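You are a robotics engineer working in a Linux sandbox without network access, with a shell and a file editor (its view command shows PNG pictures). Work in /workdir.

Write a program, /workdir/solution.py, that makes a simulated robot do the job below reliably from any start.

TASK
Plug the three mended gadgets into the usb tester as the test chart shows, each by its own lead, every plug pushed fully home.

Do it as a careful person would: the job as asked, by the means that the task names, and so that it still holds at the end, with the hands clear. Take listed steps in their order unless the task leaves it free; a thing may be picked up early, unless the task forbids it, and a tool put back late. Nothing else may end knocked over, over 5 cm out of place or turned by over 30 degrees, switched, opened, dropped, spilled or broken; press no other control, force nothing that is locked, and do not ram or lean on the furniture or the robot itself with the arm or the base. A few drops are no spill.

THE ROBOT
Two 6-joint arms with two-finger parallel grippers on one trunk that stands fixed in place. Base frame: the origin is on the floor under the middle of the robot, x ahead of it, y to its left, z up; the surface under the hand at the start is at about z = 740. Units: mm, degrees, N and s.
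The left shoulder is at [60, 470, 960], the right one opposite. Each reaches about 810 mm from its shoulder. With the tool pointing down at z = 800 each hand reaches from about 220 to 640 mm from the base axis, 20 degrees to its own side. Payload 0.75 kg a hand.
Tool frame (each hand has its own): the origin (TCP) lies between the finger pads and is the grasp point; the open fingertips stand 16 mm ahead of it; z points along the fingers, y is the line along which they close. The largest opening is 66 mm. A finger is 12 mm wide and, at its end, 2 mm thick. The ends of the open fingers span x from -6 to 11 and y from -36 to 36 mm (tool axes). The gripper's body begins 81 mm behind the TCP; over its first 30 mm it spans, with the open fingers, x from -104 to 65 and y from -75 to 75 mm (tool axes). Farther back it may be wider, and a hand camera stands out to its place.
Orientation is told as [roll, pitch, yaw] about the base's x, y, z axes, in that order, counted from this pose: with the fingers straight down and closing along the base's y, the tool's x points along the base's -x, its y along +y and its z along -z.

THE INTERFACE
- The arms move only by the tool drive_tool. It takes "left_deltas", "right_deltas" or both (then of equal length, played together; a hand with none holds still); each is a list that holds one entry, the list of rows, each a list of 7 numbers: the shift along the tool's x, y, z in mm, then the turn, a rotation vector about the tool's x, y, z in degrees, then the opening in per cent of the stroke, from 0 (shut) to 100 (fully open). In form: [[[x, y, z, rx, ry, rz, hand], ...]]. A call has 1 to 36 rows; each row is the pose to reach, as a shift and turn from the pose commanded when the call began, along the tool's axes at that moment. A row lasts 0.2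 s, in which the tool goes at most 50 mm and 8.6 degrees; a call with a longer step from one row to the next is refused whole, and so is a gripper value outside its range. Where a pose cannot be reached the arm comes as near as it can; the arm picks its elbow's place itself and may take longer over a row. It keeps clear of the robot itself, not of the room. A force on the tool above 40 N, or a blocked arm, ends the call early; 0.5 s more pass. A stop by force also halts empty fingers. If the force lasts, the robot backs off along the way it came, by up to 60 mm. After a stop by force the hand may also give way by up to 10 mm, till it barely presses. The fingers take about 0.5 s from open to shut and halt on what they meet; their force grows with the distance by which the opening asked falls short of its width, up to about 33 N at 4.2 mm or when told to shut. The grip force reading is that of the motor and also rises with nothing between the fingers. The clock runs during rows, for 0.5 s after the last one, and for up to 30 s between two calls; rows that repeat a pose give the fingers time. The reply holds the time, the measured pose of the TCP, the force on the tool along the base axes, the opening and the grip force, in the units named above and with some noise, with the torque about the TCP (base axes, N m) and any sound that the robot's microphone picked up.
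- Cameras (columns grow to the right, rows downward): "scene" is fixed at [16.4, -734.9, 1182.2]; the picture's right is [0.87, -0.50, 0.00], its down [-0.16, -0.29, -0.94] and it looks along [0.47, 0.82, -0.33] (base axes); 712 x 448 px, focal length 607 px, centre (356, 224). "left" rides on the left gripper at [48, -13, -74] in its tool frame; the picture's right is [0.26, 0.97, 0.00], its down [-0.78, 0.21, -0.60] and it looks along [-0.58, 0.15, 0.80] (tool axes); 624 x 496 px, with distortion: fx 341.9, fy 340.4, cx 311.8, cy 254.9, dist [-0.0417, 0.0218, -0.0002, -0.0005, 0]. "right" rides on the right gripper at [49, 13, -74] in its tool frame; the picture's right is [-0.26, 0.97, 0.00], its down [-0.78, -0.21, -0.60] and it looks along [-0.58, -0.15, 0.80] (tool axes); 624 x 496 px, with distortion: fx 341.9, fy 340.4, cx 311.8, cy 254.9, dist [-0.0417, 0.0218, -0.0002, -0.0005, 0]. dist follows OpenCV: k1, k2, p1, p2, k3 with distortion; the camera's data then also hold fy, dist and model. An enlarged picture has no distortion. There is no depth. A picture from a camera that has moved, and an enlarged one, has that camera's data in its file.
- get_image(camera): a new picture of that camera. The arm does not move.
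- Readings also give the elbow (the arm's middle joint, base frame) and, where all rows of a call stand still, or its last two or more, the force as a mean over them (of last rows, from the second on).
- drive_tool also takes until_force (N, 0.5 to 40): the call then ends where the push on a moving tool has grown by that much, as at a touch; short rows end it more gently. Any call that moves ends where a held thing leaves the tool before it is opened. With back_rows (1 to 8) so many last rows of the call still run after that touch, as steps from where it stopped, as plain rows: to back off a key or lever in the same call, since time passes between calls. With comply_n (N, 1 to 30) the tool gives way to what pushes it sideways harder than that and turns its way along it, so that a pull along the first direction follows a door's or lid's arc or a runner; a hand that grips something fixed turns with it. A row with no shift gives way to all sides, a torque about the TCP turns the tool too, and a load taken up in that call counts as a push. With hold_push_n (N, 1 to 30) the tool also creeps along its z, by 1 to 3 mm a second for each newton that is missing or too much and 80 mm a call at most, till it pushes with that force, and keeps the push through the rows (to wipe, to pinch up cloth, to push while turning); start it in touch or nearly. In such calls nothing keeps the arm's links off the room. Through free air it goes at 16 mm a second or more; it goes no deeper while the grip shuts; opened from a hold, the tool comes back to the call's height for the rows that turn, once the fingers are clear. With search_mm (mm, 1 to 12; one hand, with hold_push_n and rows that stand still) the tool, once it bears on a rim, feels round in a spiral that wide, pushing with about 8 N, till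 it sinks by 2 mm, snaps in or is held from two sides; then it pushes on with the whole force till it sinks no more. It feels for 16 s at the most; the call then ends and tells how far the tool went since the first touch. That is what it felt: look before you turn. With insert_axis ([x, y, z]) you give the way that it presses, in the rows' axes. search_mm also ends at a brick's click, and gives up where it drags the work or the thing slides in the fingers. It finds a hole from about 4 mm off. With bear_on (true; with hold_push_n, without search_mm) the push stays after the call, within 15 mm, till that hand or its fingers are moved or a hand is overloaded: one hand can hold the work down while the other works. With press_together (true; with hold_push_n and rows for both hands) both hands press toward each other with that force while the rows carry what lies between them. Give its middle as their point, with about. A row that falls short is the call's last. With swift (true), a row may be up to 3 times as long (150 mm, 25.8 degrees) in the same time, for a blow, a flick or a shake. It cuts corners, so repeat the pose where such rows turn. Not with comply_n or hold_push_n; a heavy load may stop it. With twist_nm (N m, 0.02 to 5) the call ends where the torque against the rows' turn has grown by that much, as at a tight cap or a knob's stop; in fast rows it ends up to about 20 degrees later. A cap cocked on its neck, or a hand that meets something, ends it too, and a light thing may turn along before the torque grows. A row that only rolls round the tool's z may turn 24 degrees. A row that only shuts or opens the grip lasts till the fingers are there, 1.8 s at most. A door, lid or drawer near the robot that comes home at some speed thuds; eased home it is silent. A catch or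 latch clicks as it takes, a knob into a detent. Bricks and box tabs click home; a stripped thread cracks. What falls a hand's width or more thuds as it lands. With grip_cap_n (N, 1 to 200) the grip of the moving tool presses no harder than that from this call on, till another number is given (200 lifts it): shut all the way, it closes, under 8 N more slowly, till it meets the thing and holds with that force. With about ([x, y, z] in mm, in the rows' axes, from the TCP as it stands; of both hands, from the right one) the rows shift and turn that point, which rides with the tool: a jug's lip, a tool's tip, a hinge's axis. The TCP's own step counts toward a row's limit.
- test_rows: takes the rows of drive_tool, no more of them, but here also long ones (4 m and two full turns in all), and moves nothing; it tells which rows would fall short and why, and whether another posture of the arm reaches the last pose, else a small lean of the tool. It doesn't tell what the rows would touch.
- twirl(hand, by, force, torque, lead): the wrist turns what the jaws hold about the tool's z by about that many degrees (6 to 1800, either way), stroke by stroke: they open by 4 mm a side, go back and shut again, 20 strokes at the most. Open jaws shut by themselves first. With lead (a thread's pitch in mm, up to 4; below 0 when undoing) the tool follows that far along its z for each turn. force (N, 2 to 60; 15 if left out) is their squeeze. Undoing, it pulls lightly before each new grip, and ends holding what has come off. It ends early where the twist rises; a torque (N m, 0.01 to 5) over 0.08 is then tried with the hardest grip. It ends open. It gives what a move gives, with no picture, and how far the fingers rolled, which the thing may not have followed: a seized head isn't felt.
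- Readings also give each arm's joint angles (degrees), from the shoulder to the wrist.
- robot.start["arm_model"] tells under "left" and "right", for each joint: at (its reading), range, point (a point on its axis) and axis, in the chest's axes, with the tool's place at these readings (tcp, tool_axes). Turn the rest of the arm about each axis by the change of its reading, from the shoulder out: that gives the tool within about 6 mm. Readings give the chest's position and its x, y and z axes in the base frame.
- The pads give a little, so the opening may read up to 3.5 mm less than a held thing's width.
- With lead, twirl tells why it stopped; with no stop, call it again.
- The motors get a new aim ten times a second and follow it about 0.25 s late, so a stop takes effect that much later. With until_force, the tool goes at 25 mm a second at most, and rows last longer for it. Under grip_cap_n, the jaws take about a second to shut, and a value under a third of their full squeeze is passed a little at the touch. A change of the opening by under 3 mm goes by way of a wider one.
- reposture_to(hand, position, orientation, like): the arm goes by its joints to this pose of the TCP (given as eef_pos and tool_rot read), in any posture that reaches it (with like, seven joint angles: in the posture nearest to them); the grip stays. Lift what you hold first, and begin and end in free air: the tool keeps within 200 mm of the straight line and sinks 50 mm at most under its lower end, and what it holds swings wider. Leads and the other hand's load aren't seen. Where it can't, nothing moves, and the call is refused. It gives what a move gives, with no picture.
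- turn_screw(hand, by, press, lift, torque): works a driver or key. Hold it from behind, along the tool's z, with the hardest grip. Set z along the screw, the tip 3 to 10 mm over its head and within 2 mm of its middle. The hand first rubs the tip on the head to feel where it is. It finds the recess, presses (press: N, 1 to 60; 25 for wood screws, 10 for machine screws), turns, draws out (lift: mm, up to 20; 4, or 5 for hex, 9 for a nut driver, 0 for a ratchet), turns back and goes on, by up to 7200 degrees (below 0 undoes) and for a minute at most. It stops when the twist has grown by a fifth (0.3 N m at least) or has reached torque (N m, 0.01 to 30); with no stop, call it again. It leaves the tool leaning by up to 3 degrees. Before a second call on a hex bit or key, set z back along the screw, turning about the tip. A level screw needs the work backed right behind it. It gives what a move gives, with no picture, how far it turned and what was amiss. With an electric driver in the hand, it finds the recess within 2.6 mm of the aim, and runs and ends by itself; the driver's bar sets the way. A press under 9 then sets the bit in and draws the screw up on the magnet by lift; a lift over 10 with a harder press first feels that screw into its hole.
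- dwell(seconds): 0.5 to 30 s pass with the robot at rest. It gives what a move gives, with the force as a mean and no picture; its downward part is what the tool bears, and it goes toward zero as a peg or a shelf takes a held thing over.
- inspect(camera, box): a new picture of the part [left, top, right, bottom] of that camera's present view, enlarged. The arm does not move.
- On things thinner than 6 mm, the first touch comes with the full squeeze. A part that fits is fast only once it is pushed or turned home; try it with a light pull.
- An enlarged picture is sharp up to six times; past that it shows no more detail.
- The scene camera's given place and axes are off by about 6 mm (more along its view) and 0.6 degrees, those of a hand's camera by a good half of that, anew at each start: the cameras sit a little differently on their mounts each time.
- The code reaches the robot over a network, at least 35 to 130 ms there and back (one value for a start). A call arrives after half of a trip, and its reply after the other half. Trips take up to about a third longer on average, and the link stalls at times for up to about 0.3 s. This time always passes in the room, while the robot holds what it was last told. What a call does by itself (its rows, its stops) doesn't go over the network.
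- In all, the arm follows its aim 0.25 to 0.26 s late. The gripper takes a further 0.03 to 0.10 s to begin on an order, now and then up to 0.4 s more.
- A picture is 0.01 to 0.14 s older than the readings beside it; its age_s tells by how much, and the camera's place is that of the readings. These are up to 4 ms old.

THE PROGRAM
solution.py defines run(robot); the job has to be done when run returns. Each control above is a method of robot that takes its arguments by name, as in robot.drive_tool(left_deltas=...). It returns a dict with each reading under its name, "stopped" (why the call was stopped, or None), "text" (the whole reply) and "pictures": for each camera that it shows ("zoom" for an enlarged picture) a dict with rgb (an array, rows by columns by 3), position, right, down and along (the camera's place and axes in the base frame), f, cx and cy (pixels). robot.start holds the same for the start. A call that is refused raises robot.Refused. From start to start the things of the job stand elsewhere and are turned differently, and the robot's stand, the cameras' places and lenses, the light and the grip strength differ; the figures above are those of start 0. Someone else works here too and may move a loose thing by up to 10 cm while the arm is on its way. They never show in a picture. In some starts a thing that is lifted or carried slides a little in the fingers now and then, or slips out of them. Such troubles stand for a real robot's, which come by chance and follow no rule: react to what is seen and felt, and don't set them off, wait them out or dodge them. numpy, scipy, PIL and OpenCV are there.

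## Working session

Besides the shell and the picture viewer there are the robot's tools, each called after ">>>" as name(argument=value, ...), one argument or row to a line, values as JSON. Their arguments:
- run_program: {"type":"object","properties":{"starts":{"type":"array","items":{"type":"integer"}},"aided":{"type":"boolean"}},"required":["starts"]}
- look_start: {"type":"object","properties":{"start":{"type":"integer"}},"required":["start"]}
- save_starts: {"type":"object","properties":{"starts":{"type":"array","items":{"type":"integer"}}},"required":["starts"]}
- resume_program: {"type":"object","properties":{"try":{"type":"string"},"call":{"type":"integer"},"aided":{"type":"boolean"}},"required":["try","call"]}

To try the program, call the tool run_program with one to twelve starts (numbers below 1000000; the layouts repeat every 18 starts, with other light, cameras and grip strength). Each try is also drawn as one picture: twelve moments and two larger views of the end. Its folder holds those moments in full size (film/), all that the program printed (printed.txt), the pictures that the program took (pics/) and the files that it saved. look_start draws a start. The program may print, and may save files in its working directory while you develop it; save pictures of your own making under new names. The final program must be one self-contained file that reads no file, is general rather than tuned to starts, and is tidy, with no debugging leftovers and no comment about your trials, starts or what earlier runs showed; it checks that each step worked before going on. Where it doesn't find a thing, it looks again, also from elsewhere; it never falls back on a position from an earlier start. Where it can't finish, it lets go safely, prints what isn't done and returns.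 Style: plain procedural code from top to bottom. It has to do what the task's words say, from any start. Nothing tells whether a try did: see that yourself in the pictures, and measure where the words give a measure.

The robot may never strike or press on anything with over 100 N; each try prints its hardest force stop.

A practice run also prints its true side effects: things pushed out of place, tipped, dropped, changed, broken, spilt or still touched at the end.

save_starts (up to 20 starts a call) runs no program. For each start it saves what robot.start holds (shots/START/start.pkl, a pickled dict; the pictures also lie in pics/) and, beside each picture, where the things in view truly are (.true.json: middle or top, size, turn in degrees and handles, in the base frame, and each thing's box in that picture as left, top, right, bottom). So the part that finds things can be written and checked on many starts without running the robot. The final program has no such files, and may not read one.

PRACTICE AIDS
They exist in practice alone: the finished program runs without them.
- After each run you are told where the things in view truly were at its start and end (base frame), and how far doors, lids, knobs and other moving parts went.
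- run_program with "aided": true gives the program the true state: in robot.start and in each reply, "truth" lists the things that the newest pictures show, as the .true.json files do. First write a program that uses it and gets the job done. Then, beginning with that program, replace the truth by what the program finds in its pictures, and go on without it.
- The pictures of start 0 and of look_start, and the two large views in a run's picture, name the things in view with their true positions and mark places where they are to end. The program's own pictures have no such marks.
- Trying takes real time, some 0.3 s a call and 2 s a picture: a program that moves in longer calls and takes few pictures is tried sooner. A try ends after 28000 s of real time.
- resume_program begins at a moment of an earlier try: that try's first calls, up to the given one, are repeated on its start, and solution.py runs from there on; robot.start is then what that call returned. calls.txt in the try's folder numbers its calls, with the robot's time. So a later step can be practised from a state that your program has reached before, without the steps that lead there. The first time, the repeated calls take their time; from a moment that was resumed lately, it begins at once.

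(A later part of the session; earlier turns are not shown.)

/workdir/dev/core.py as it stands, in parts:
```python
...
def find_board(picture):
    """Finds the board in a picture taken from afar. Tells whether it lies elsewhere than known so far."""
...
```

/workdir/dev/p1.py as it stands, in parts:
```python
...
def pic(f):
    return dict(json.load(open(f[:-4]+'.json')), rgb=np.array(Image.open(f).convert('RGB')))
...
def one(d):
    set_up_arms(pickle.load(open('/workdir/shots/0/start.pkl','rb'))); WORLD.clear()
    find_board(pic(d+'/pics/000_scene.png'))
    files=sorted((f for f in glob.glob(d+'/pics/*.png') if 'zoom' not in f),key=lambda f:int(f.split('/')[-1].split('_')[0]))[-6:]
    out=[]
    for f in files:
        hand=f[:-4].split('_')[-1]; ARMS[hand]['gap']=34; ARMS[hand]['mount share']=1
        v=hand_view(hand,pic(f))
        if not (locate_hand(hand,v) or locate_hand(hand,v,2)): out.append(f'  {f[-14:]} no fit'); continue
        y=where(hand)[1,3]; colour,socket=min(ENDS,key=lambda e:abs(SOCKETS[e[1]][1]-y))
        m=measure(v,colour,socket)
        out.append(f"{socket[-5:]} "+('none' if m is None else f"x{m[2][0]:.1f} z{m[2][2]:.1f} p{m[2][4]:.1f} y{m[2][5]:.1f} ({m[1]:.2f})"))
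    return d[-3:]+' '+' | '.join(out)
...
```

View /workdir/runs/042_start195/film.png

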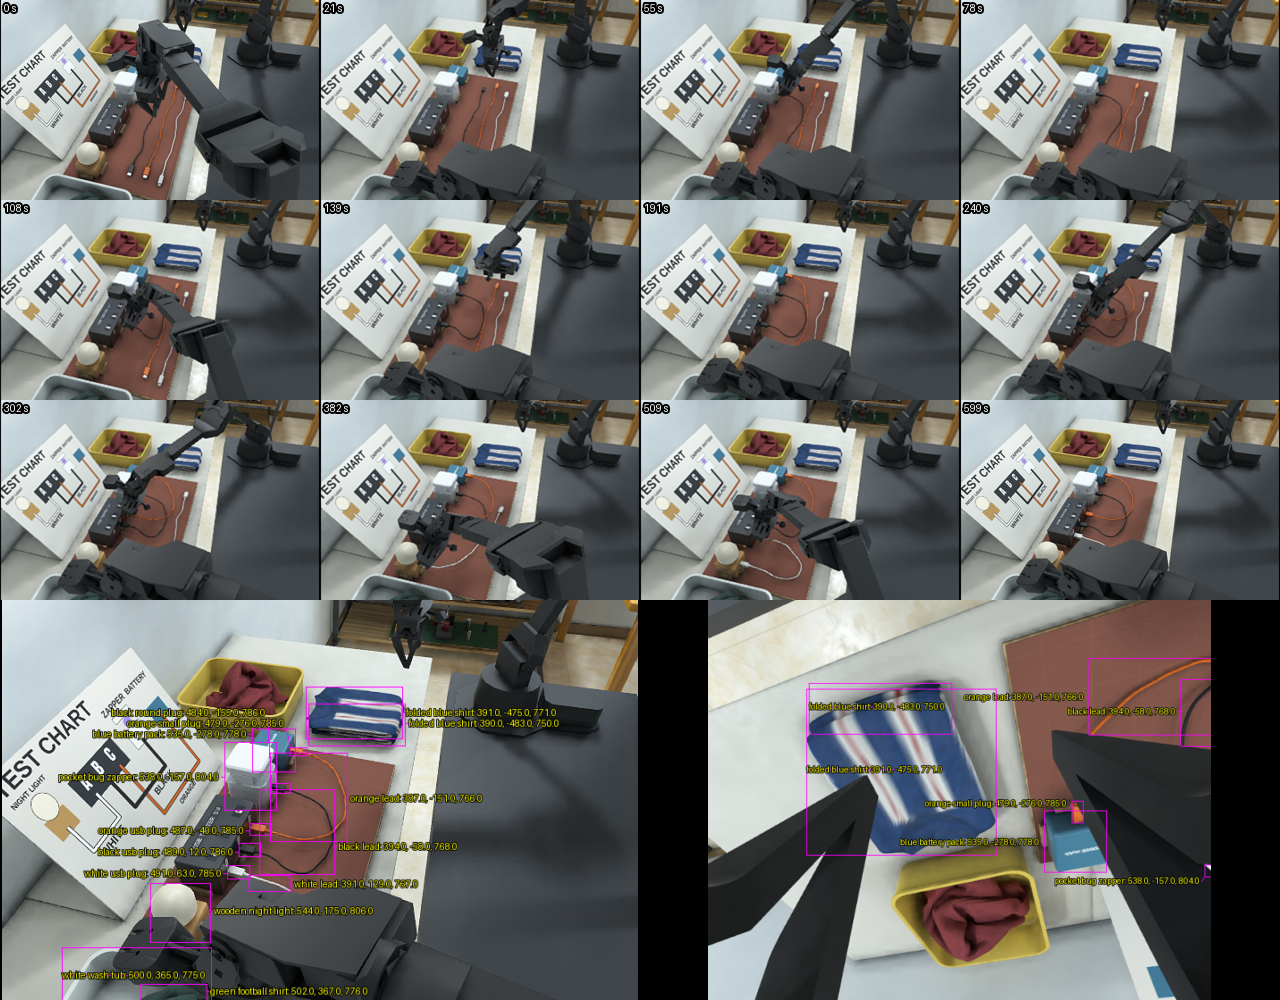

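```bash
cd /workdir && ls runs/042_start195/pics | grep png | tail -14; for d in runs/042_start*; do echo $d $(ls $d/pics/*.png | wc -l) $(cat $d/printed.txt | head -3); done; sed -n 1,400p src/f_job.py
```

```text
284_left.png
286_left.png
288_left.png
291_left.png
293_left.png
311_left.png
313_left.png
329_left.png
331_left.png
332_zoom.png
335_right.png
337_right.png
338_zoom.png
340_right.png
runs/042_start192 70 All six plugs are home.
runs/042_start193 76 All six plugs are home.
runs/042_start194 83 All six plugs are home.
runs/042_start195 90 All six plugs are home.
runs/042_start196 79 All six plugs are home.
runs/042_start197 67 All six plugs are home.
runs/042_start198 78 All six plugs are home.
runs/042_start199 83 All six plugs are home.
runs/042_start200 72 All six plugs are home.
runs/042_start201 75 All six plugs are home.
runs/042_start202 76 All six plugs are home.
runs/042_start203 87 All six plugs are home.


# ---------------------------------------------------------------- steps of the job

def parking(hand):
    return shift(300, 380 * SIDE[hand], 1000) @ DOWN


def park(robot, hand):
    goal = inv(WORLD['board']) @ parking(hand)
    if norm(where(hand)[:3, 3] - goal[:3, 3]) > 30:
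        move(robot, hand, [shift(z=max(0, 130 - where(hand)[2, 3])) @ where(hand), goal], opening=66)


def go_to(robot, hand, goals, **options):
    """Parks the other hand, then takes this one over the things and through these poses."""
    park(robot, HANDS[hand == 'left'])
    rise = shift(z=max(0, 110 - where(hand)[2, 3])) @ where(hand)
    return move(robot, hand, ([rise] if where(hand)[2, 3] < 95 else []) + goals, **options)


def hides(view, front, back):
    """Whether a plug at one point of the board frame covers another point in the view."""
    eye = inv(view['board'])[:3, 3]
    return norm(np.cross(unit(back - eye), front - eye)) < 18


def look_down(robot, x, y, height=130):
    """Looks at a place on the board with the nearer hand, aslant if it is far, and notes the loose plugs in view."""
    goal = shift(x, y, height) @ DOWN
    hand = min(HANDS, key=lambda h: wrist_distance(h, goal))
    axis = unit(np.cross([0, 0, 1], apply(inv(WORLD['board']), ARMS[hand]['points'][1]) - goal[:3, 3]))
    for lean in range(3, 36, 3):
        if wrist_distance(hand, goal) > 560:
            goal = shift(x, y) @ twist(np.r_[0, 0, 0, lean * axis]) @ shift(z=height) @ DOWN
    go_to(robot, hand, [goal], opening=66, rest=1)
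    view = look(robot, hand)
    if ARMS[hand]['mount share'] < 0.8:
        calibrate_mount(hand, view)
        note('  mount', hand, view['fingers']['share'], ARMS[hand]['mount'][:3, 3] - ARMS[hand]['given mount'][:3, 3])  #DEV
    view['plugs'] = {}
    for colour, sockets in CHART.items():
        seated = [seat(s)[:3, 3] for s in sockets if s in WORLD['done']]
        kinds = [SOCKETS[s][2] for s in sockets if s not in WORLD['done']]
        for score, kind, P in plugs_in_view(view, colour, kinds) if kinds else []:
            note('  saw', colour, kind, float(score), brief(P), check(robot, colour, kind))  #DEV
            if (colour, kind) not in view['plugs'] and not any(hides(view, point, P[:3, 3]) for point in seated):
                view['plugs'][colour, kind] = (score, P)
                if score > 0.62:
                    WORLD['plugs'][colour, kind] = P
    return view


def survey(robot):
    """Finds the board, with the hands' cameras if the scene camera doesn't show it, and the plugs on it."""
    if not find_board(robot.start['pictures']['scene']) \
            and not any(find_board(take_picture(robot, camera)) for camera in ('scene', *HANDS)):
        for hand in HANDS:
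            drive(robot, hand, [parking(hand)], rest=2)
        if not any(find_board(take_picture(robot, camera)) for camera in ('scene', *HANDS)):
            raise Trouble("the work board isn't to be seen")
    for hand in HANDS:
        locate_hand(hand, hand_view(hand, take_picture(robot, hand)))
    for y in (150, -150):
        try:
            look_down(robot, -90, y, 150)
        except Trouble as trouble:
            print(trouble)


def find_plug(robot, colour, kind):
    """Looks for a loose plug, first where it was last seen, then all over the board. Gives the view and its pose."""
    spots = [(x, y) for x in (-50, -125, 15) for y in (170, -170, 0)]
    if (colour, kind) in WORLD['plugs']:
        last = WORLD['plugs'][colour, kind][:2, 3]
        spots = [last] + sorted(spots, key=lambda spot: norm(spot - last))
    best = (0, None, None)
    for count, spot in enumerate(spots):
        for _ in range(2):
            view = look_down(robot, *spot)
            if (colour, kind) not in view['plugs']:
                break
            score, P = view['plugs'][colour, kind]
            far, spot = norm(P[:2, 3] - spot) > 40, P[:2, 3]
            best = max(best, (score - 0.15 * far, P, view), key=lambda option: option[0])
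            if not far:
                break
        if best[0] > 0.62 - 0.03 * count:
            WORLD['plugs'][colour, kind] = best[1]
            return best[2], best[1]
    raise Trouble(f"the {colour} {kind} plug isn't to be seen")


def check_hold(hand, kind):
    if not -2.8 < ARMS[hand]['gap'] - PLUGS[kind][0] < 0.8:
        raise Trouble(f"the {hand} hand doesn't hold the plug")


def see_held(robot, hand, colour, kind, held, also=()):
    """Looks closely at the held plug and at further points. Gives the plug's pose in the tool frame and the view."""
    check_hold(hand, kind)
    view = look(robot, hand)
    close = look_closely(robot, hand, view, [*apply(where(hand) @ held, [(-25, 0, -3), (23, 0, 3)]), *also])
    seen = held_plug(view, close, hand, colour, kind, held)
    note('  held', ARMS[hand]['gap'], round(close['held']['share'], 2), 'slip', brief(inv(held) @ ARMS[hand]['mount'] @ close['held']['pose']))  #DEV
    if seen is None:
        raise Trouble(f"the {colour} {kind} plug doesn't sit right in the fingers")
    return seen, close


def lower_onto(robot, hand, goal, sideways=2.2):
    """Lowers the open fingers to a grasp, again and again till they are where they should be. Gives what is left."""
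    bias = np.zeros(6)
    for _ in range(5):
        approach(robot, hand, goal, (0, 0, 14), bias, 5)
        miss = difference(where(hand), goal)
        note('  down', miss)  #DEV
        if miss[2] > 6:
            raise Trouble(f'something lies in the way of the {hand} fingers')
        if abs(miss[2]) < 1.2 and norm(miss[:2]) < 2.2 and abs(miss[1]) < sideways:
            break
        bias = np.clip(bias - 0.7 * miss, -9, 9)
    return miss


def hover(robot, hand, goal, opening):
    """Brings the open fingers to just above a grasp. Notes the sockets so near that their leads may be disturbed."""
    WORLD['doubtful'] |= {socket for socket in WORLD['done'] if norm(seat(socket)[:2, 3] - goal[:2, 3]) < 110}
    go_to(robot, hand, [shift(z=90) @ goal, shift(z=50) @ goal], opening=opening)
    move(robot, hand, [shift(z=22) @ goal], speed=10, rest=2)
    miss = difference(where(hand), shift(z=22) @ goal)
    if norm(miss[:3]) > 20 or norm(miss[3:]) > 10:
        raise Trouble(f"the {hand} hand doesn't get over the plug")


def pick_up(robot, hand, colour, kind, P, G):
    """Grips a plug that lies flat and free at P. Gives its pose in the tool frame."""
    WORLD['missed'][colour, kind] = P
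    hover(robot, hand, P @ G, OPEN)
    view = look(robot, hand)
    score, P = best_plug(view, colour, colour_map(view, colour), kind, around(P, range(-6, 7, 2), range(-12, 13, 4)))
    note('  close', float(score), P is not None and brief(P), check(robot, colour, kind))  #DEV
    if score < 0.4:
        raise Trouble(f"the {colour} {kind} plug doesn't lie as it was seen")
    if lead_beside(view, colour, kind, P):
        raise Trouble(f'another lead lies against the {colour} {kind} plug')
    miss = lower_onto(robot, hand, lying(kind, *P[:2, 3], heading(P)) @ G)
    grip(robot, hand, 0)
    held = see_held(robot, hand, colour, kind, inv(G) @ shift((G @ inv(where(hand)) @ P)[0, 3], 0, -miss[2]))[0]
    del WORLD['missed'][colour, kind]
    return held


def carry(robot, hand, kind, held, goals):
    """Lifts the held plug and takes it over the other leads through these poses of the plug."""
    now = where(hand) @ held
    over = [shift(min(0, -30 - T[0, 3]), 0, CARRY_Z - T[2, 3]) @ T for T in (now @ shift(-8), goals[0])]
    move(robot, hand, [T @ inv(held) for T in over + goals], speed=20)
    check_hold(hand, kind)
    look(robot, hand)


def let_go(robot, hand):
    grip(robot, hand, OPEN)
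    move(robot, hand, [where(hand) @ shift(z=-12), shift(-10, 0, 45) @ where(hand)], speed=12)


def put_down(robot, hand, kind, held, Q):
    """Lays the held plug on the board at the pose Q."""
    carry(robot, hand, kind, held, [shift(z=25) @ Q])
    move(robot, hand, [Q @ inv(held)], speed=5, rest=2)
    let_go(robot, hand)


def force_on(hand, reading):
    """The force on the tool along the board's axes."""
    return np.dot(reading.get(hand + '_mean force', reading[hand + '_contact_force']), WORLD['board'][:3, :3])


def push_on(robot, hand, kind, force):
    """Pushes one step farther toward the devices, a short one near the end. Gives the new force."""
    check_hold(hand, kind)
    step = WORLD['board'][:3, 0] * (1.3 if WORLD['snapped'] or norm(force) > HARDEST_PUSH - 5 else 2.5)
    return force_on(hand, drive(robot, hand, [shift(*step) @ ARMS[hand]['command']], speed=1.3, rest=2))


def push_home(robot, hand, kind, tip, friction, leeway):
    """Pushes till the plug strays aside by leeway, won't go on or snaps in, and after a snap on to its stop."""
    begin, force = (where(hand) @ tip)[:3, 3], friction
    for _ in range(18):
        at = (where(hand) @ tip)[:3, 3]
        depth, aside = at[0] - FRONT - PLAY, norm(at[1:] - begin[1:])
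        note('  push', at, round(friction[0] - force[0], 1), WORLD['snapped'] and 'snap', round(norm(force)))  #DEV
        if WORLD['snapped'] or friction[0] - force[0] > np.clip(9 + 3 * depth, 9, 20) or norm(force) > HARDEST_PUSH \
                or depth > PLUGS[kind][2] + 6 or aside > leeway + max(0, min(depth, at[0] - begin[0])):
            break
        force = push_on(robot, hand, kind, force)
    at_snap = force
    for _ in range(6):
        if WORLD['snapped'] and at_snap[0] - force[0] < 4 and norm(force) < HARDEST_PUSH - 2:
            force = push_on(robot, hand, kind, force)
            note('  more', (where(hand) @ tip)[:3, 3], round(friction[0] - force[0], 1), round(norm(force)))  #DEV
    relax(robot, hand)


def face_socket(robot, hand, colour, socket, held, bias):
    """Holds the plug before its socket and looks at both, from farther back and aside if the mouth is hidden.

    Gives the plug's pose in the tool frame, the mouth's pose and the bias that the arm needs here.
    """
    kind = SOCKETS[socket][2]
    for back, aside, lower in ((15, 0, 0), (18, 4, 1.5), (21, 8, 3), (21, 1, 4)):
        goal = shift(-PLUGS[kind][2] - back, -SIDE[hand] * aside, -lower) @ seat(socket) @ inv(held)
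        for _ in range(3):
            approach(robot, hand, goal, (-15, 0, 0), bias, 3)
            miss = difference(where(hand), goal)
            bias = bias - miss
            if norm(miss[1:3]) < 2:
                break
        held, close = see_held(robot, hand, colour, kind, held, apply(seat(socket), [(HALF_BODY, 0, 4)]))
        note('  reach', wrist_distance(hand, seat(socket) @ inv(held)), hand_is_clear(seat(socket) @ inv(held), PLUGS[kind][0], 0.5), posture(hand, seat(socket) @ inv(held)), brief(inv(held) @ DOWN), ARMS[hand]['errors'])  #DEV
        if np.isinf(strain(hand, seat(socket) @ inv(held), PLUGS[kind][0], room=0.5)):
            raise Trouble(f"the {colour} {kind} plug can't go home as it sits in the fingers")
        mouth = socket_in_view(close, socket)
        note('  standoff', socket, 'mouth', (inv(close['board']) @ close['hole']['pose'])[:3, 3] - seat(socket)[:3, 3] - [14, 0, 0], round(close['hole']['share'], 2), 'bias', bias, 'step', aside)  #DEV
        if mouth is not None:
            return held, mouth, bias
    raise Trouble("the socket's mouth isn't to be seen")


def plug_in(robot, hand, colour, socket, held):
    """Aims the held plug at its socket by the hand's camera, feels for the mouth and pushes the plug home.

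    A push makes the tip slide down and toward the other arm, so it's aimed a little above and beside the mouth.
    """
    kind, bias = SOCKETS[socket][2], np.zeros(6)
    carry(robot, hand, kind, held, [seat(socket) @ shift(-PLUGS[kind][2] - 34)])
    for beside, above in ((0.5, 0.4), (0.8, 0.4), (0.5, 1.1), (0.5, -0.3), (-0.1, 0.4)):
        held, mouth, bias = face_socket(robot, hand, colour, socket, held, bias)
        tip, aim = held @ shift(HALF_BODY + PLUGS[kind][2]), shift(0, SIDE[hand] * beside, above) @ mouth
        for _ in range(6):
            reading = approach(robot, hand, shift(3) @ aim @ inv(tip), (-16, 0, 0), bias, 3)
            check_hold(hand, kind)
            look(robot, hand)
            miss = difference(where(hand) @ tip, aim)
            note('  poke', difference(where(hand) @ tip, mouth), force_on(hand, reading).round())  #DEV
            if WORLD['snapped'] or miss[0] > 3.5 or abs(miss[1:3]).max() < 0.7:
                break
            bias[1:] -= 0.7 * miss[1:]
        push_home(robot, hand, kind, tip, force_on(hand, reading), leeway=3)
        if WORLD['snapped']:
            return
    raise Trouble(f"the {colour} {kind} plug doesn't go into its socket")


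def check_socket(robot, colour, socket):
    """Looks at a socket, which no longer counts as done if it's empty. Gives the pose of the plug in it, or None."""
    hand, G = socket_grasp(socket)
    above = shift(-40, 0, 45) @ seat(socket) @ G
    if norm(difference(where(hand), above)) < 50:
        move(robot, hand, [above], opening=OPEN, rest=1)
    else:
        go_to(robot, hand, [shift(z=30) @ above, above], opening=OPEN, rest=1)
    view = look(robot, hand)
    score, P = plug_in_socket(view, colour, socket)
    if score < 0.6:
        close = look_closely(robot, hand, view, apply(seat(socket), [(HALF_BODY, 0, 0)]))
        empty = socket_in_view(close, socket, 0.75) is not None
        note('  empty?', socket, round(close['hole']['share'], 2))  #DEV
        if empty or score < 0.3 and WORLD['latched'] < len(WORLD['done']):
            WORLD['done'].discard(socket)
            return None
    return P if score > 0.3 else None


def press_home(robot, socket, P):
    """Grips a plug that sticks in its socket at P, which turns it straight, lifts it level and pushes it on."""
    kind, (hand, G) = SOCKETS[socket][2], socket_grasp(socket)
    tip, pitch = shift(HALF_BODY + PLUGS[kind][2]), np.clip(-1.6 * droop(socket, P), -6, 0)
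    x, y = difference(P @ tip, seat(socket) @ tip)[:2]
    straight, level = sticking(socket, x, y, pitch, 0), sticking(socket, x, y, 0, 0)
    move(robot, hand, [shift(z=25) @ straight @ G], speed=15)
    lower_onto(robot, hand, straight @ G, sideways=0.8)
    friction = force_on(hand, grip(robot, hand, 0)) - [4, 0, 0]
    held = inv(where(hand)) @ straight
    if pitch < -3:
        move(robot, hand, [level @ inv(held)], speed=3, rest=2, learn=0)
        note('  levelled', pitch, difference(where(hand) @ held, level))  #DEV
    push_home(robot, hand, kind, held @ tip, friction, leeway=1)


def free_hands(robot, lay_down=True):
    """Opens a hand that is shut. A plug that it holds is first laid down, well clear of the devices."""
    for hand in HANDS:
        if ARMS[hand]['opening'] == 0:
            tool = where(hand)
            if lay_down and ARMS[hand]['gap'] > 3 and tool[2, 3] > 28:
                back = shift(min(0, -50 - tool[0, 3])) @ tool
                move(robot, hand, [back, shift(z=21 - tool[2, 3]) @ back], speed=10, rest=2)
            let_go(robot, hand)


def lay_flat(robot, colour, socket, view, P):
    """Moves a plug that was seen at P, and may lie on or against a lead, to bare board.

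    Its height comes from several views. The fingers open just enough and stay above any lead that lies on the board.
    """
    kind, eyes, points = SOCKETS[socket][2], [inv(view['board'])[:3, 3]], [P[:3, 3]]
    others = [look_down(robot, *P[:2, 3] + step) for step in ((20, 70), (20, -70), (-45, 0))]
    for other in others:
        if (colour, kind) in other['plugs'] and norm(other['plugs'][colour, kind][1][:3, 3] - P[:3, 3]) < 25:
            eyes.append(inv(other['board'])[:3, 3])
            points.append(other['plugs'][colour, kind][1][:3, 3])
    x, y, z = meeting_point(eyes, points) if len(eyes) > 1 else P[:3, 3]
    P = shift(z=np.clip(z - PLUGS[kind][1] / 2, 3.5, 30)) @ lying(kind, x, y, heading(P))
    hand, G, Q = relay([view, *others], colour, socket, P)
    note('LAY FLAT', colour, kind, len(eyes), brief(P), check(robot, colour, kind), hand, brief(G @ DOWN), brief(Q))  #DEV
    hover(robot, hand, P @ G, PLUGS[kind][0] + 11)
    look(robot, hand)
    lower_onto(robot, hand, P @ G)
    grip(robot, hand, 0)
    note('  gap', ARMS[hand]['gap'])  #DEV
    if not 7 < ARMS[hand]['gap'] < PLUGS[kind][0] + 2.3:
        raise Trouble(f"the {hand} hand doesn't hold the plug")
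    move(robot, hand, [shift(z=CARRY_Z - T[2, 3]) @ T @ G for T in (P, Q)] + [shift(z=12) @ Q @ G], speed=20)
    let_go(robot, hand)
    WORLD['plugs'][colour, kind] = Q


def must_pause():
    """Whether force has stopped the arms too often, or a plug was heard to come loose since the last check began."""
    return WORLD['stops'] >= MOST_STOPS or WORLD['popped'] and WORLD['latched'] < len(WORLD['done'])


def fetch(robot, colour, socket):
    """Takes a loose plug to its socket, by way of a better place on the board if no hand can do it in one go."""
    kind = SOCKETS[socket][2]
    for _ in range(4):
        if must_pause():
            return
        view, P = find_plug(robot, colour, kind)
        P, missed = lying(kind, *P[:2, 3], heading(P)), WORLD['missed'].pop((colour, kind), None)
        if missed is not None and norm(missed[:2, 3] - P[:2, 3]) < 25:
            lay_flat(robot, colour, socket, view, P)
            continue
        direct = direct_grasp(socket, P)
        if direct:
            hand, G = direct
            note('DIRECT', colour, socket, hand, brief(G @ DOWN)[4], wrist_distance(hand, P @ G), wrist_distance(hand, seat(socket) @ G))  #DEV
            held = pick_up(robot, hand, colour, kind, P, G)
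            WORLD['tried'].add(socket)
            return plug_in(robot, hand, colour, socket, held)
        first_choice = relay([view], colour, socket, P)[2]
        hand, G, Q = relay([view, look_down(robot, *first_choice[:2, 3])], colour, socket, P)
        note('RELAY', colour, socket, hand, brief(G @ DOWN), brief(Q))  #DEV
        put_down(robot, hand, kind, pick_up(robot, hand, colour, kind, P, G), Q)
        WORLD['plugs'][colour, kind] = Q
    raise Trouble(f"the {colour} {kind} plug doesn't stay where it is put")


def connect(robot, colour, socket):
    """Gets a lead's plug home in a socket, beginning anew after each trouble."""
    for _ in range(5):
        if must_pause():
            return
        WORLD['snapped'] = False
        try:
            free_hands(robot)
            P = check_socket(robot, colour, socket) if socket in WORLD['tried'] else None
            if P is None:
                fetch(robot, colour, socket)
            else:
                press_home(robot, socket, P)
        except Trouble as trouble:
            print(f'{colour} lead to {socket}: {trouble}')
            note('TROUBLE', trouble)  #DEV
        if WORLD['snapped']:
            WORLD['done'].add(socket)
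            WORLD['plugs'][colour, SOCKETS[socket][2]] = seat(socket)
            note('DONE', colour, socket, robot.last['t'])  #DEV
            return free_hands(robot, lay_down=False)


def recheck(robot, colour, socket, loose):
    """Looks at a plug that was home. Pushes it again if it droops or may be loose, and lightly if it sits askew."""
    for pushes_left in (2, 1, 0):
        P = check_socket(robot, colour, socket)
        note('RECHECK', socket, loose, P is not None and round(heading(P), 1), check(robot, colour, SOCKETS[socket][2]), 'droop', P is not None and round(droop(socket, P), 1))  #DEV
        if P is None:
            return
        loose = loose or droop(socket, P) > 2.1
        if not loose and abs(heading(P)) < 3:
            return
        if not pushes_left:
            raise Trouble("the plug still doesn't sit straight")
        WORLD['snapped'], loose = not loose, False
        press_home(robot, socket, P)
        free_hands(robot, lay_down=False)
```

```bash
cd /workdir && python3 - <<'E'
import re
s=open('dev/p1.py').read()
s=s.replace("    find_board(pic(d+'/pics/000_scene.png'))\n","    for f in sorted(glob.glob(d+'/pics/0[01]*.png'),key=lambda f:('scene' not in f,f)):\n        if find_board(pic(f)): break\n    if not f.endswith('000_scene.png'): print(d[-3:],'board from',f[-14:])\n")
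open('dev/p1.py','w').write(s)
E
ls runs/042_start195/pics | grep png | head -12; grep -n "errors" src/*.py | head; timeout 550 python3 dev/p1.py 042 2>&1 | tail -30
```

```text
000_left.png
000_right.png
000_scene.png
001_scene.png
002_left.png
003_left.png
004_right.png
009_left.png
013_right.png
015_right.png
019_right.png
023_right.png
src/c_arms.py:8:# An arm's errors are those of its six joint readings and six of the board's pose: how large they may be at first, and
src/c_arms.py:68:def tool_at(hand, angles, errors):
src/c_arms.py:69:    return inv(WORLD['board'] @ twist(errors[6:])) @ forward(hand, angles + errors[:6])[0]
src/c_arms.py:74:    return tool_at(hand, ARMS[hand]['angles'], ARMS[hand]['errors'])
src/c_arms.py:78:    """Changes an arm's errors, by a Kalman step, so that they put the tool where it was seen."""
src/c_arms.py:80:    errors, doubt = arm['errors'], arm['doubt'] + np.diag(DRIFT ** 2)
src/c_arms.py:82:        T = tool_at(hand, arm['angles'], errors)
src/c_arms.py:83:        slopes = np.array([difference(tool_at(hand, arm['angles'], errors + d), T) for d in np.eye(12) / 100]).T * 100
src/c_arms.py:85:        errors = arm['errors'] + gain @ (difference(seen, T) + slopes @ (errors - arm['errors']))
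src/c_arms.py:86:    arm.update(errors=errors, doubt=doubt - gain @ slopes @ doubt, seen=True)
195 board from s/000_left.png
192 light x0.2 z0.2 p-2.1 y0.2 (0.78) | ort A x-0.7 z0.3 p0.5 y0.2 (0.79) | ort B x-0.0 z0.2 p-1.4 y-0.5 (0.59) | ort C x0.1 z0.1 p-0.6 y0.7 (0.76) | apper x0.0 z0.1 p-1.2 y-0.3 (0.48) | ttery x-0.1 z0.1 p1.8 y-0.4 (0.78)
193 light x0.0 z-0.1 p-1.5 y0.1 (0.83) | ort A x-0.4 z0.2 p-0.7 y0.3 (0.79) | ort B x0.1 z0.2 p-1.5 y-0.4 (0.48) | ort C x-0.3 z0.4 p-0.8 y0.5 (0.75) | apper x-0.2 z0.0 p-1.4 y-0.1 (0.46) | ttery x-0.4 z0.2 p2.1 y-0.3 (0.74)
194 light x-0.0 z0.2 p-2.2 y-0.3 (0.78) | ort A x-0.1 z0.4 p-1.5 y-0.3 (0.77) | ort B x0.1 z0.2 p-1.4 y-0.3 (0.54) | ort C x0.2 z0.2 p-2.1 y-0.0 (0.79) | apper x-0.4 z-0.1 p-2.6 y-0.5 (0.44) | ttery x-0.4 z0.1 p-0.0 y-0.7 (0.79)
195 ort A x-0.2 z0.1 p-6.8 y-0.7 (0.78) | ort A x-0.5 z0.1 p-2.7 y-0.4 (0.80) | ort B x0.2 z0.0 p-2.0 y-1.8 (0.55) | ort C x-1.0 z0.2 p-2.6 y0.1 (0.74) | apper x-0.1 z-0.0 p-2.2 y-0.6 (0.44) | ttery x-0.2 z0.1 p-0.1 y-1.5 (0.74)
196 light x0.0 z-0.1 p-1.1 y0.1 (0.81) | ort A x-0.1 z0.4 p-0.7 y-0.1 (0.72) | ort B x0.1 z-0.0 p-0.8 y-0.3 (0.51) | ort C x-0.6 z0.2 p-0.9 y-0.5 (0.76) | apper x0.0 z-0.1 p-0.9 y0.2 (0.39) | ttery x0.5 z-0.0 p-1.6 y0.2 (0.71)
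197 light x-0.0 z0.2 p-1.2 y0.4 (0.76) | ort A x-0.5 z0.4 p0.7 y0.2 (0.77) | ort B x-0.8 z0.1 p-0.8 y-0.1 (0.56) | ort C x-0.1 z0.4 p-0.2 y1.1 (0.72) | apper x-0.1 z0.0 p-1.2 y-0.8 (0.44) | ttery x0.0 z0.1 p-0.5 y0.2 (0.71)
198 light x0.0 z0.2 p-1.9 y-0.1 (0.80) | ort A x-0.1 z0.4 p-2.4 y-0.1 (0.73) | ort B x-1.7 z0.0 p0.7 y0.0 (0.56) | ort C x-0.0 z0.3 p-1.7 y0.5 (0.74) | apper x0.2 z0.0 p-2.0 y-0.5 (0.46) | ttery x0.3 z0.0 p-1.4 y0.3 (0.70)
199 ort A x-0.2 z0.1 p-4.6 y0.4 (0.79) | ort A x0.1 z0.1 p-4.9 y0.1 (0.80) | ort B x-0.6 z0.1 p-0.2 y0.2 (0.54) | ort C x0.3 z0.1 p-1.2 y0.1 (0.76) | apper x-0.3 z0.0 p-1.0 y-0.4 (0.36) | ttery x0.1 z0.3 p1.1 y-0.1 (0.74)
200 light x0.2 z0.2 p-2.3 y0.4 (0.76) | ort A x-0.2 z0.1 p-0.5 y0.2 (0.77) | ort B x-0.4 z0.1 p-0.9 y-0.0 (0.51) | ort C x0.7 z-0.0 p-1.7 y0.6 (0.74) | apper x0.3 z-0.2 p-1.6 y-0.1 (0.42) | ttery x0.3 z0.2 p-1.7 y-0.0 (0.76)
201 light x0.0 z0.1 p-2.6 y-0.2 (0.76) | ort A x-0.2 z0.3 p-0.6 y-0.0 (0.74) | ort B x-0.3 z0.2 p-1.6 y-0.5 (0.57) | ort C x-0.1 z0.0 p-0.6 y0.6 (0.75) | apper x0.1 z0.1 p-1.5 y-0.3 (0.45) | ttery x0.4 z-0.1 p-2.3 y0.1 (0.76)
202 light x-0.2 z0.2 p-1.9 y-0.5 (0.80) | ort A x0.4 z0.2 p-0.4 y-0.0 (0.74) | ort B x-0.0 z0.2 p-1.0 y-0.3 (0.52) | ort C x-0.6 z0.2 p-0.5 y-0.5 (0.77) | apper x0.1 z0.0 p-1.5 y-0.6 (0.44) | ttery x-0.1 z0.1 p1.8 y-0.2 (0.70)
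203 light x0.1 z0.2 p-2.8 y-0.4 (0.76) | ort A x0.2 z0.4 p-1.2 y-0.2 (0.75) | ort B x-1.0 z0.0 p0.6 y-0.4 (0.57) | ort C x-0.4 z-0.1 p1.0 y-0.5 (0.77) | apper x0.3 z-0.2 p-1.1 y-0.7 (0.47) | ttery x0.2 z0.2 p-2.0 y-0.0 (0.68)
```

```bash
cd /workdir && sed -n 400,470p src/f_job.py; sed -n 1,110p src/a_head.py
```

```text
def check_all(robot):
    """Checks each socket. If more plugs were heard to come loose than are missing, pushes them till all is well."""
    WORLD['popped'] = False
    for loose in (False, True):
        for colour, socket in sorted(ENDS, key=lambda end: -SOCKETS[end[1]][1]):
            if socket in WORLD['done'] and not (loose and WORLD['latched'] >= len(WORLD['done'])):
                try:
                    recheck(robot, colour, socket, loose or socket in WORLD['doubtful'])
                    WORLD['doubtful'].discard(socket)
                except Trouble as trouble:
                    print(f'checking {socket}: {trouble}')
                    WORLD['doubtful'].add(socket)
                    note('TROUBLE', trouble)  #DEV
                    free_hands(robot, lay_down=False)


def connect_all(robot):
    """Connects the leads as the chart shows, checks them and connects again what isn't home."""
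    for _ in range(5):
        try:
            for colour, socket in ENDS:
                if socket not in WORLD['done']:
                    connect(robot, colour, socket)
            free_hands(robot)
            check_all(robot)
            if len(WORLD['done']) == len(ENDS) and not must_pause():
                return
        except Trouble as trouble:
            print(trouble)
        if WORLD['stops'] >= MOST_STOPS:
            raise Trouble('the arms keep meeting something, so going on may do harm')


def clear_hands(robot):
    """Lets go of everything and parks both hands, going on if an arm is stopped on its way."""
    for _ in range(3):
        try:
            free_hands(robot)
            for hand in HANDS:
                park(robot, hand)
            return
        except (Trouble, robot.Refused) as trouble:
            print(trouble)


def run(robot):
    set_up_arms(robot.start)
    WORLD.update(plugs={}, missed={}, tried=set(), done=set(), doubtful=set(),
                 snapped=False, popped=False, latched=0, stops=0)
    try:
        survey(robot)
        connect_all(robot)
    except (Trouble, robot.Refused) as trouble:
        print(trouble)
    if 'board' in WORLD:
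        clear_hands(robot)
    missing = [f'{colour} lead to {s}' for colour, s in ENDS if s not in WORLD['done']]
    missing += [f'the plug in {s} may not be fully home' for s in sorted(WORLD['done'] & WORLD['doubtful'])]
    if WORLD['latched'] < len(WORLD['done']):
        missing.append('a plug was heard to come loose and not to latch again')
    print('Not done: ' + ', '.join(missing) if missing else 'All six plugs are home.')
"""Plugs the three gadgets into the usb tester.

Lengths are in mm, angles in degrees, poses are 4x4 matrices. The board frame has its origin in the middle of the
work board's top, x toward the devices, y to the left and z up. A plug's frame has x toward its metal tip.
The arms' readings are too coarse for a socket, so each hand is placed by fitting a model of the board to its camera.
"""
import cv2
import numpy as np
from numpy.linalg import inv, norm
from scipy.spatial.transform import Rotation

RANDOM = np.random.default_rng(0)
TABLE_Z, HALF_BOARD, GRID = 740, (169.5, 277.6), 49.6
HANDS, SIDE = ('left', 'right'), {'left': 1, 'right': -1}
BOARD, WOOD, DARK, LIGHT, BLUE, ORANGE, OTHER = range(7)
OUTLINE, RIDGE, STEP = range(3)

# Devices: middle y, half width, depth, height, corner radius, material. All their fronts lie in one plane.
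DEVICES = {'tester': (62.05, 84.8, 80, 69.5, 2.5, DARK), 'night light': (228.2, 35.1, 70, 45.9, 4, WOOD),
           'zapper': (-104.9, 39, 80, 62, 10, LIGHT), 'battery': (-225.9, 37.4, 80, 51.5, 4, BLUE)}
FRONT, SOCKET_Z = 55, 33.5
# Sockets: device, y, kind of plug.
SOCKETS = {'port A': ('tester', 114.3, 'usb'), 'port B': ('tester', 62.05, 'usb'), 'port C': ('tester', 9.8, 'usb'),
           'night light': ('night light', 228.2, 'small'), 'zapper': ('zapper', -104.9, 'round'),
           'battery': ('battery', -225.9, 'small')}
HOLES = {'usb': (6.6, 2.78), 'small': (4.76, 1.71), 'round': (3.2, 3.2)}
# Plugs: the body's width and height; the metal tip's length, width and height, and its length up to its chamfer.
PLUGS = {'usb': (16, 11, 9, 12, 4.5, 7), 'small': (13, 10, 6, 8.3, 2.5, 5.3), 'round': (12, 12, 10, 5.5, 5.5, 7.6)}
HALF_BODY, CORNER, SLEEVE = 14, 2.05, (3.57, 2.57, 10)
# The opening round a plug, its height when carried, the wrist's reach, a device's play in its cleats, the push (N).
OPEN, CARRY_Z, LONGEST_REACH, PLAY, HARDEST_PUSH = 34, 62, 590, 1.25, 33
# After this many stops by force the job is given up.
MOST_STOPS = 3
COLOURS = {'black': DARK, 'orange': ORANGE, 'white': LIGHT}
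# The test chart: each lead's colour, its gadget and its port.
CHART = {'black': ('zapper', 'port B'), 'orange': ('battery', 'port C'), 'white': ('night light', 'port A')}
ENDS = [(colour, socket) for colour, sockets in CHART.items() for socket in sockets]


# ---------------------------------------------------------------- geometry

def pose(rotation=np.eye(3), position=(0, 0, 0)):
    T = np.eye(4)
    T[:3, :3], T[:3, 3] = rotation, position
    return T


def shift(x=0, y=0, z=0):
    return pose(position=(x, y, z))


def turn(roll=0, pitch=0, yaw=0):
    return pose(Rotation.from_euler('xyz', [roll, pitch, yaw], degrees=True).as_matrix())


def twist(d):
    return pose(Rotation.from_rotvec(d[3:], degrees=True).as_matrix(), d[:3])


def untwist(T):
    return np.r_[T[:3, 3], Rotation.from_matrix(T[:3, :3]).as_rotvec(degrees=True)]


def difference(A, B):
    """The shift and the turn that lead from B to A, along the axes that both are given in."""
    return np.r_[A[:3, 3] - B[:3, 3], untwist(A @ inv(B))[3:]]


def apply(T, points):
    return np.asarray(points, float) @ T[:3, :3].T + T[:3, 3]


def unit(a):
    return a / np.maximum(norm(a, axis=-1, keepdims=True), 1e-9)


def heading(T):
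    return np.degrees(np.arctan2(T[1, 0], T[0, 0]))


DOWN = turn(pitch=180)
```

```bash
cd /workdir && ls runs/042_start199/pics | grep png | tail -12; python3 - <<'E'
import glob
from PIL import Image
ims=[]
for d in ('195','199','198'):
    fs=sorted((f for f in glob.glob(f'runs/042_start{d}/pics/*_left.png')),key=lambda f:int(f.split('/')[-1].split('_')[0]))[-2:]
    print(fs)
    ims+= [Image.open(f).convert('RGB') for f in fs]
W,H=ims[0].size
m=Image.new('RGB',(W*2,H*3))
for i,im in enumerate(ims): m.paste(im,((i%2)*W,(i//2)*H))
m.save('v/last042.png')
E
```

```text
239_left.png
241_left.png
243_left.png
245_left.png
259_left.png
261_left.png
280_left.png
282_left.png
284_left.png
287_right.png
288_zoom.png
291_right.png
['runs/042_start195/pics/329_left.png', 'runs/042_start195/pics/331_left.png']
['runs/042_start199/pics/282_left.png', 'runs/042_start199/pics/284_left.png']
['runs/042_start198/pics/261_left.png', 'runs/042_start198/pics/263_left.png']
```

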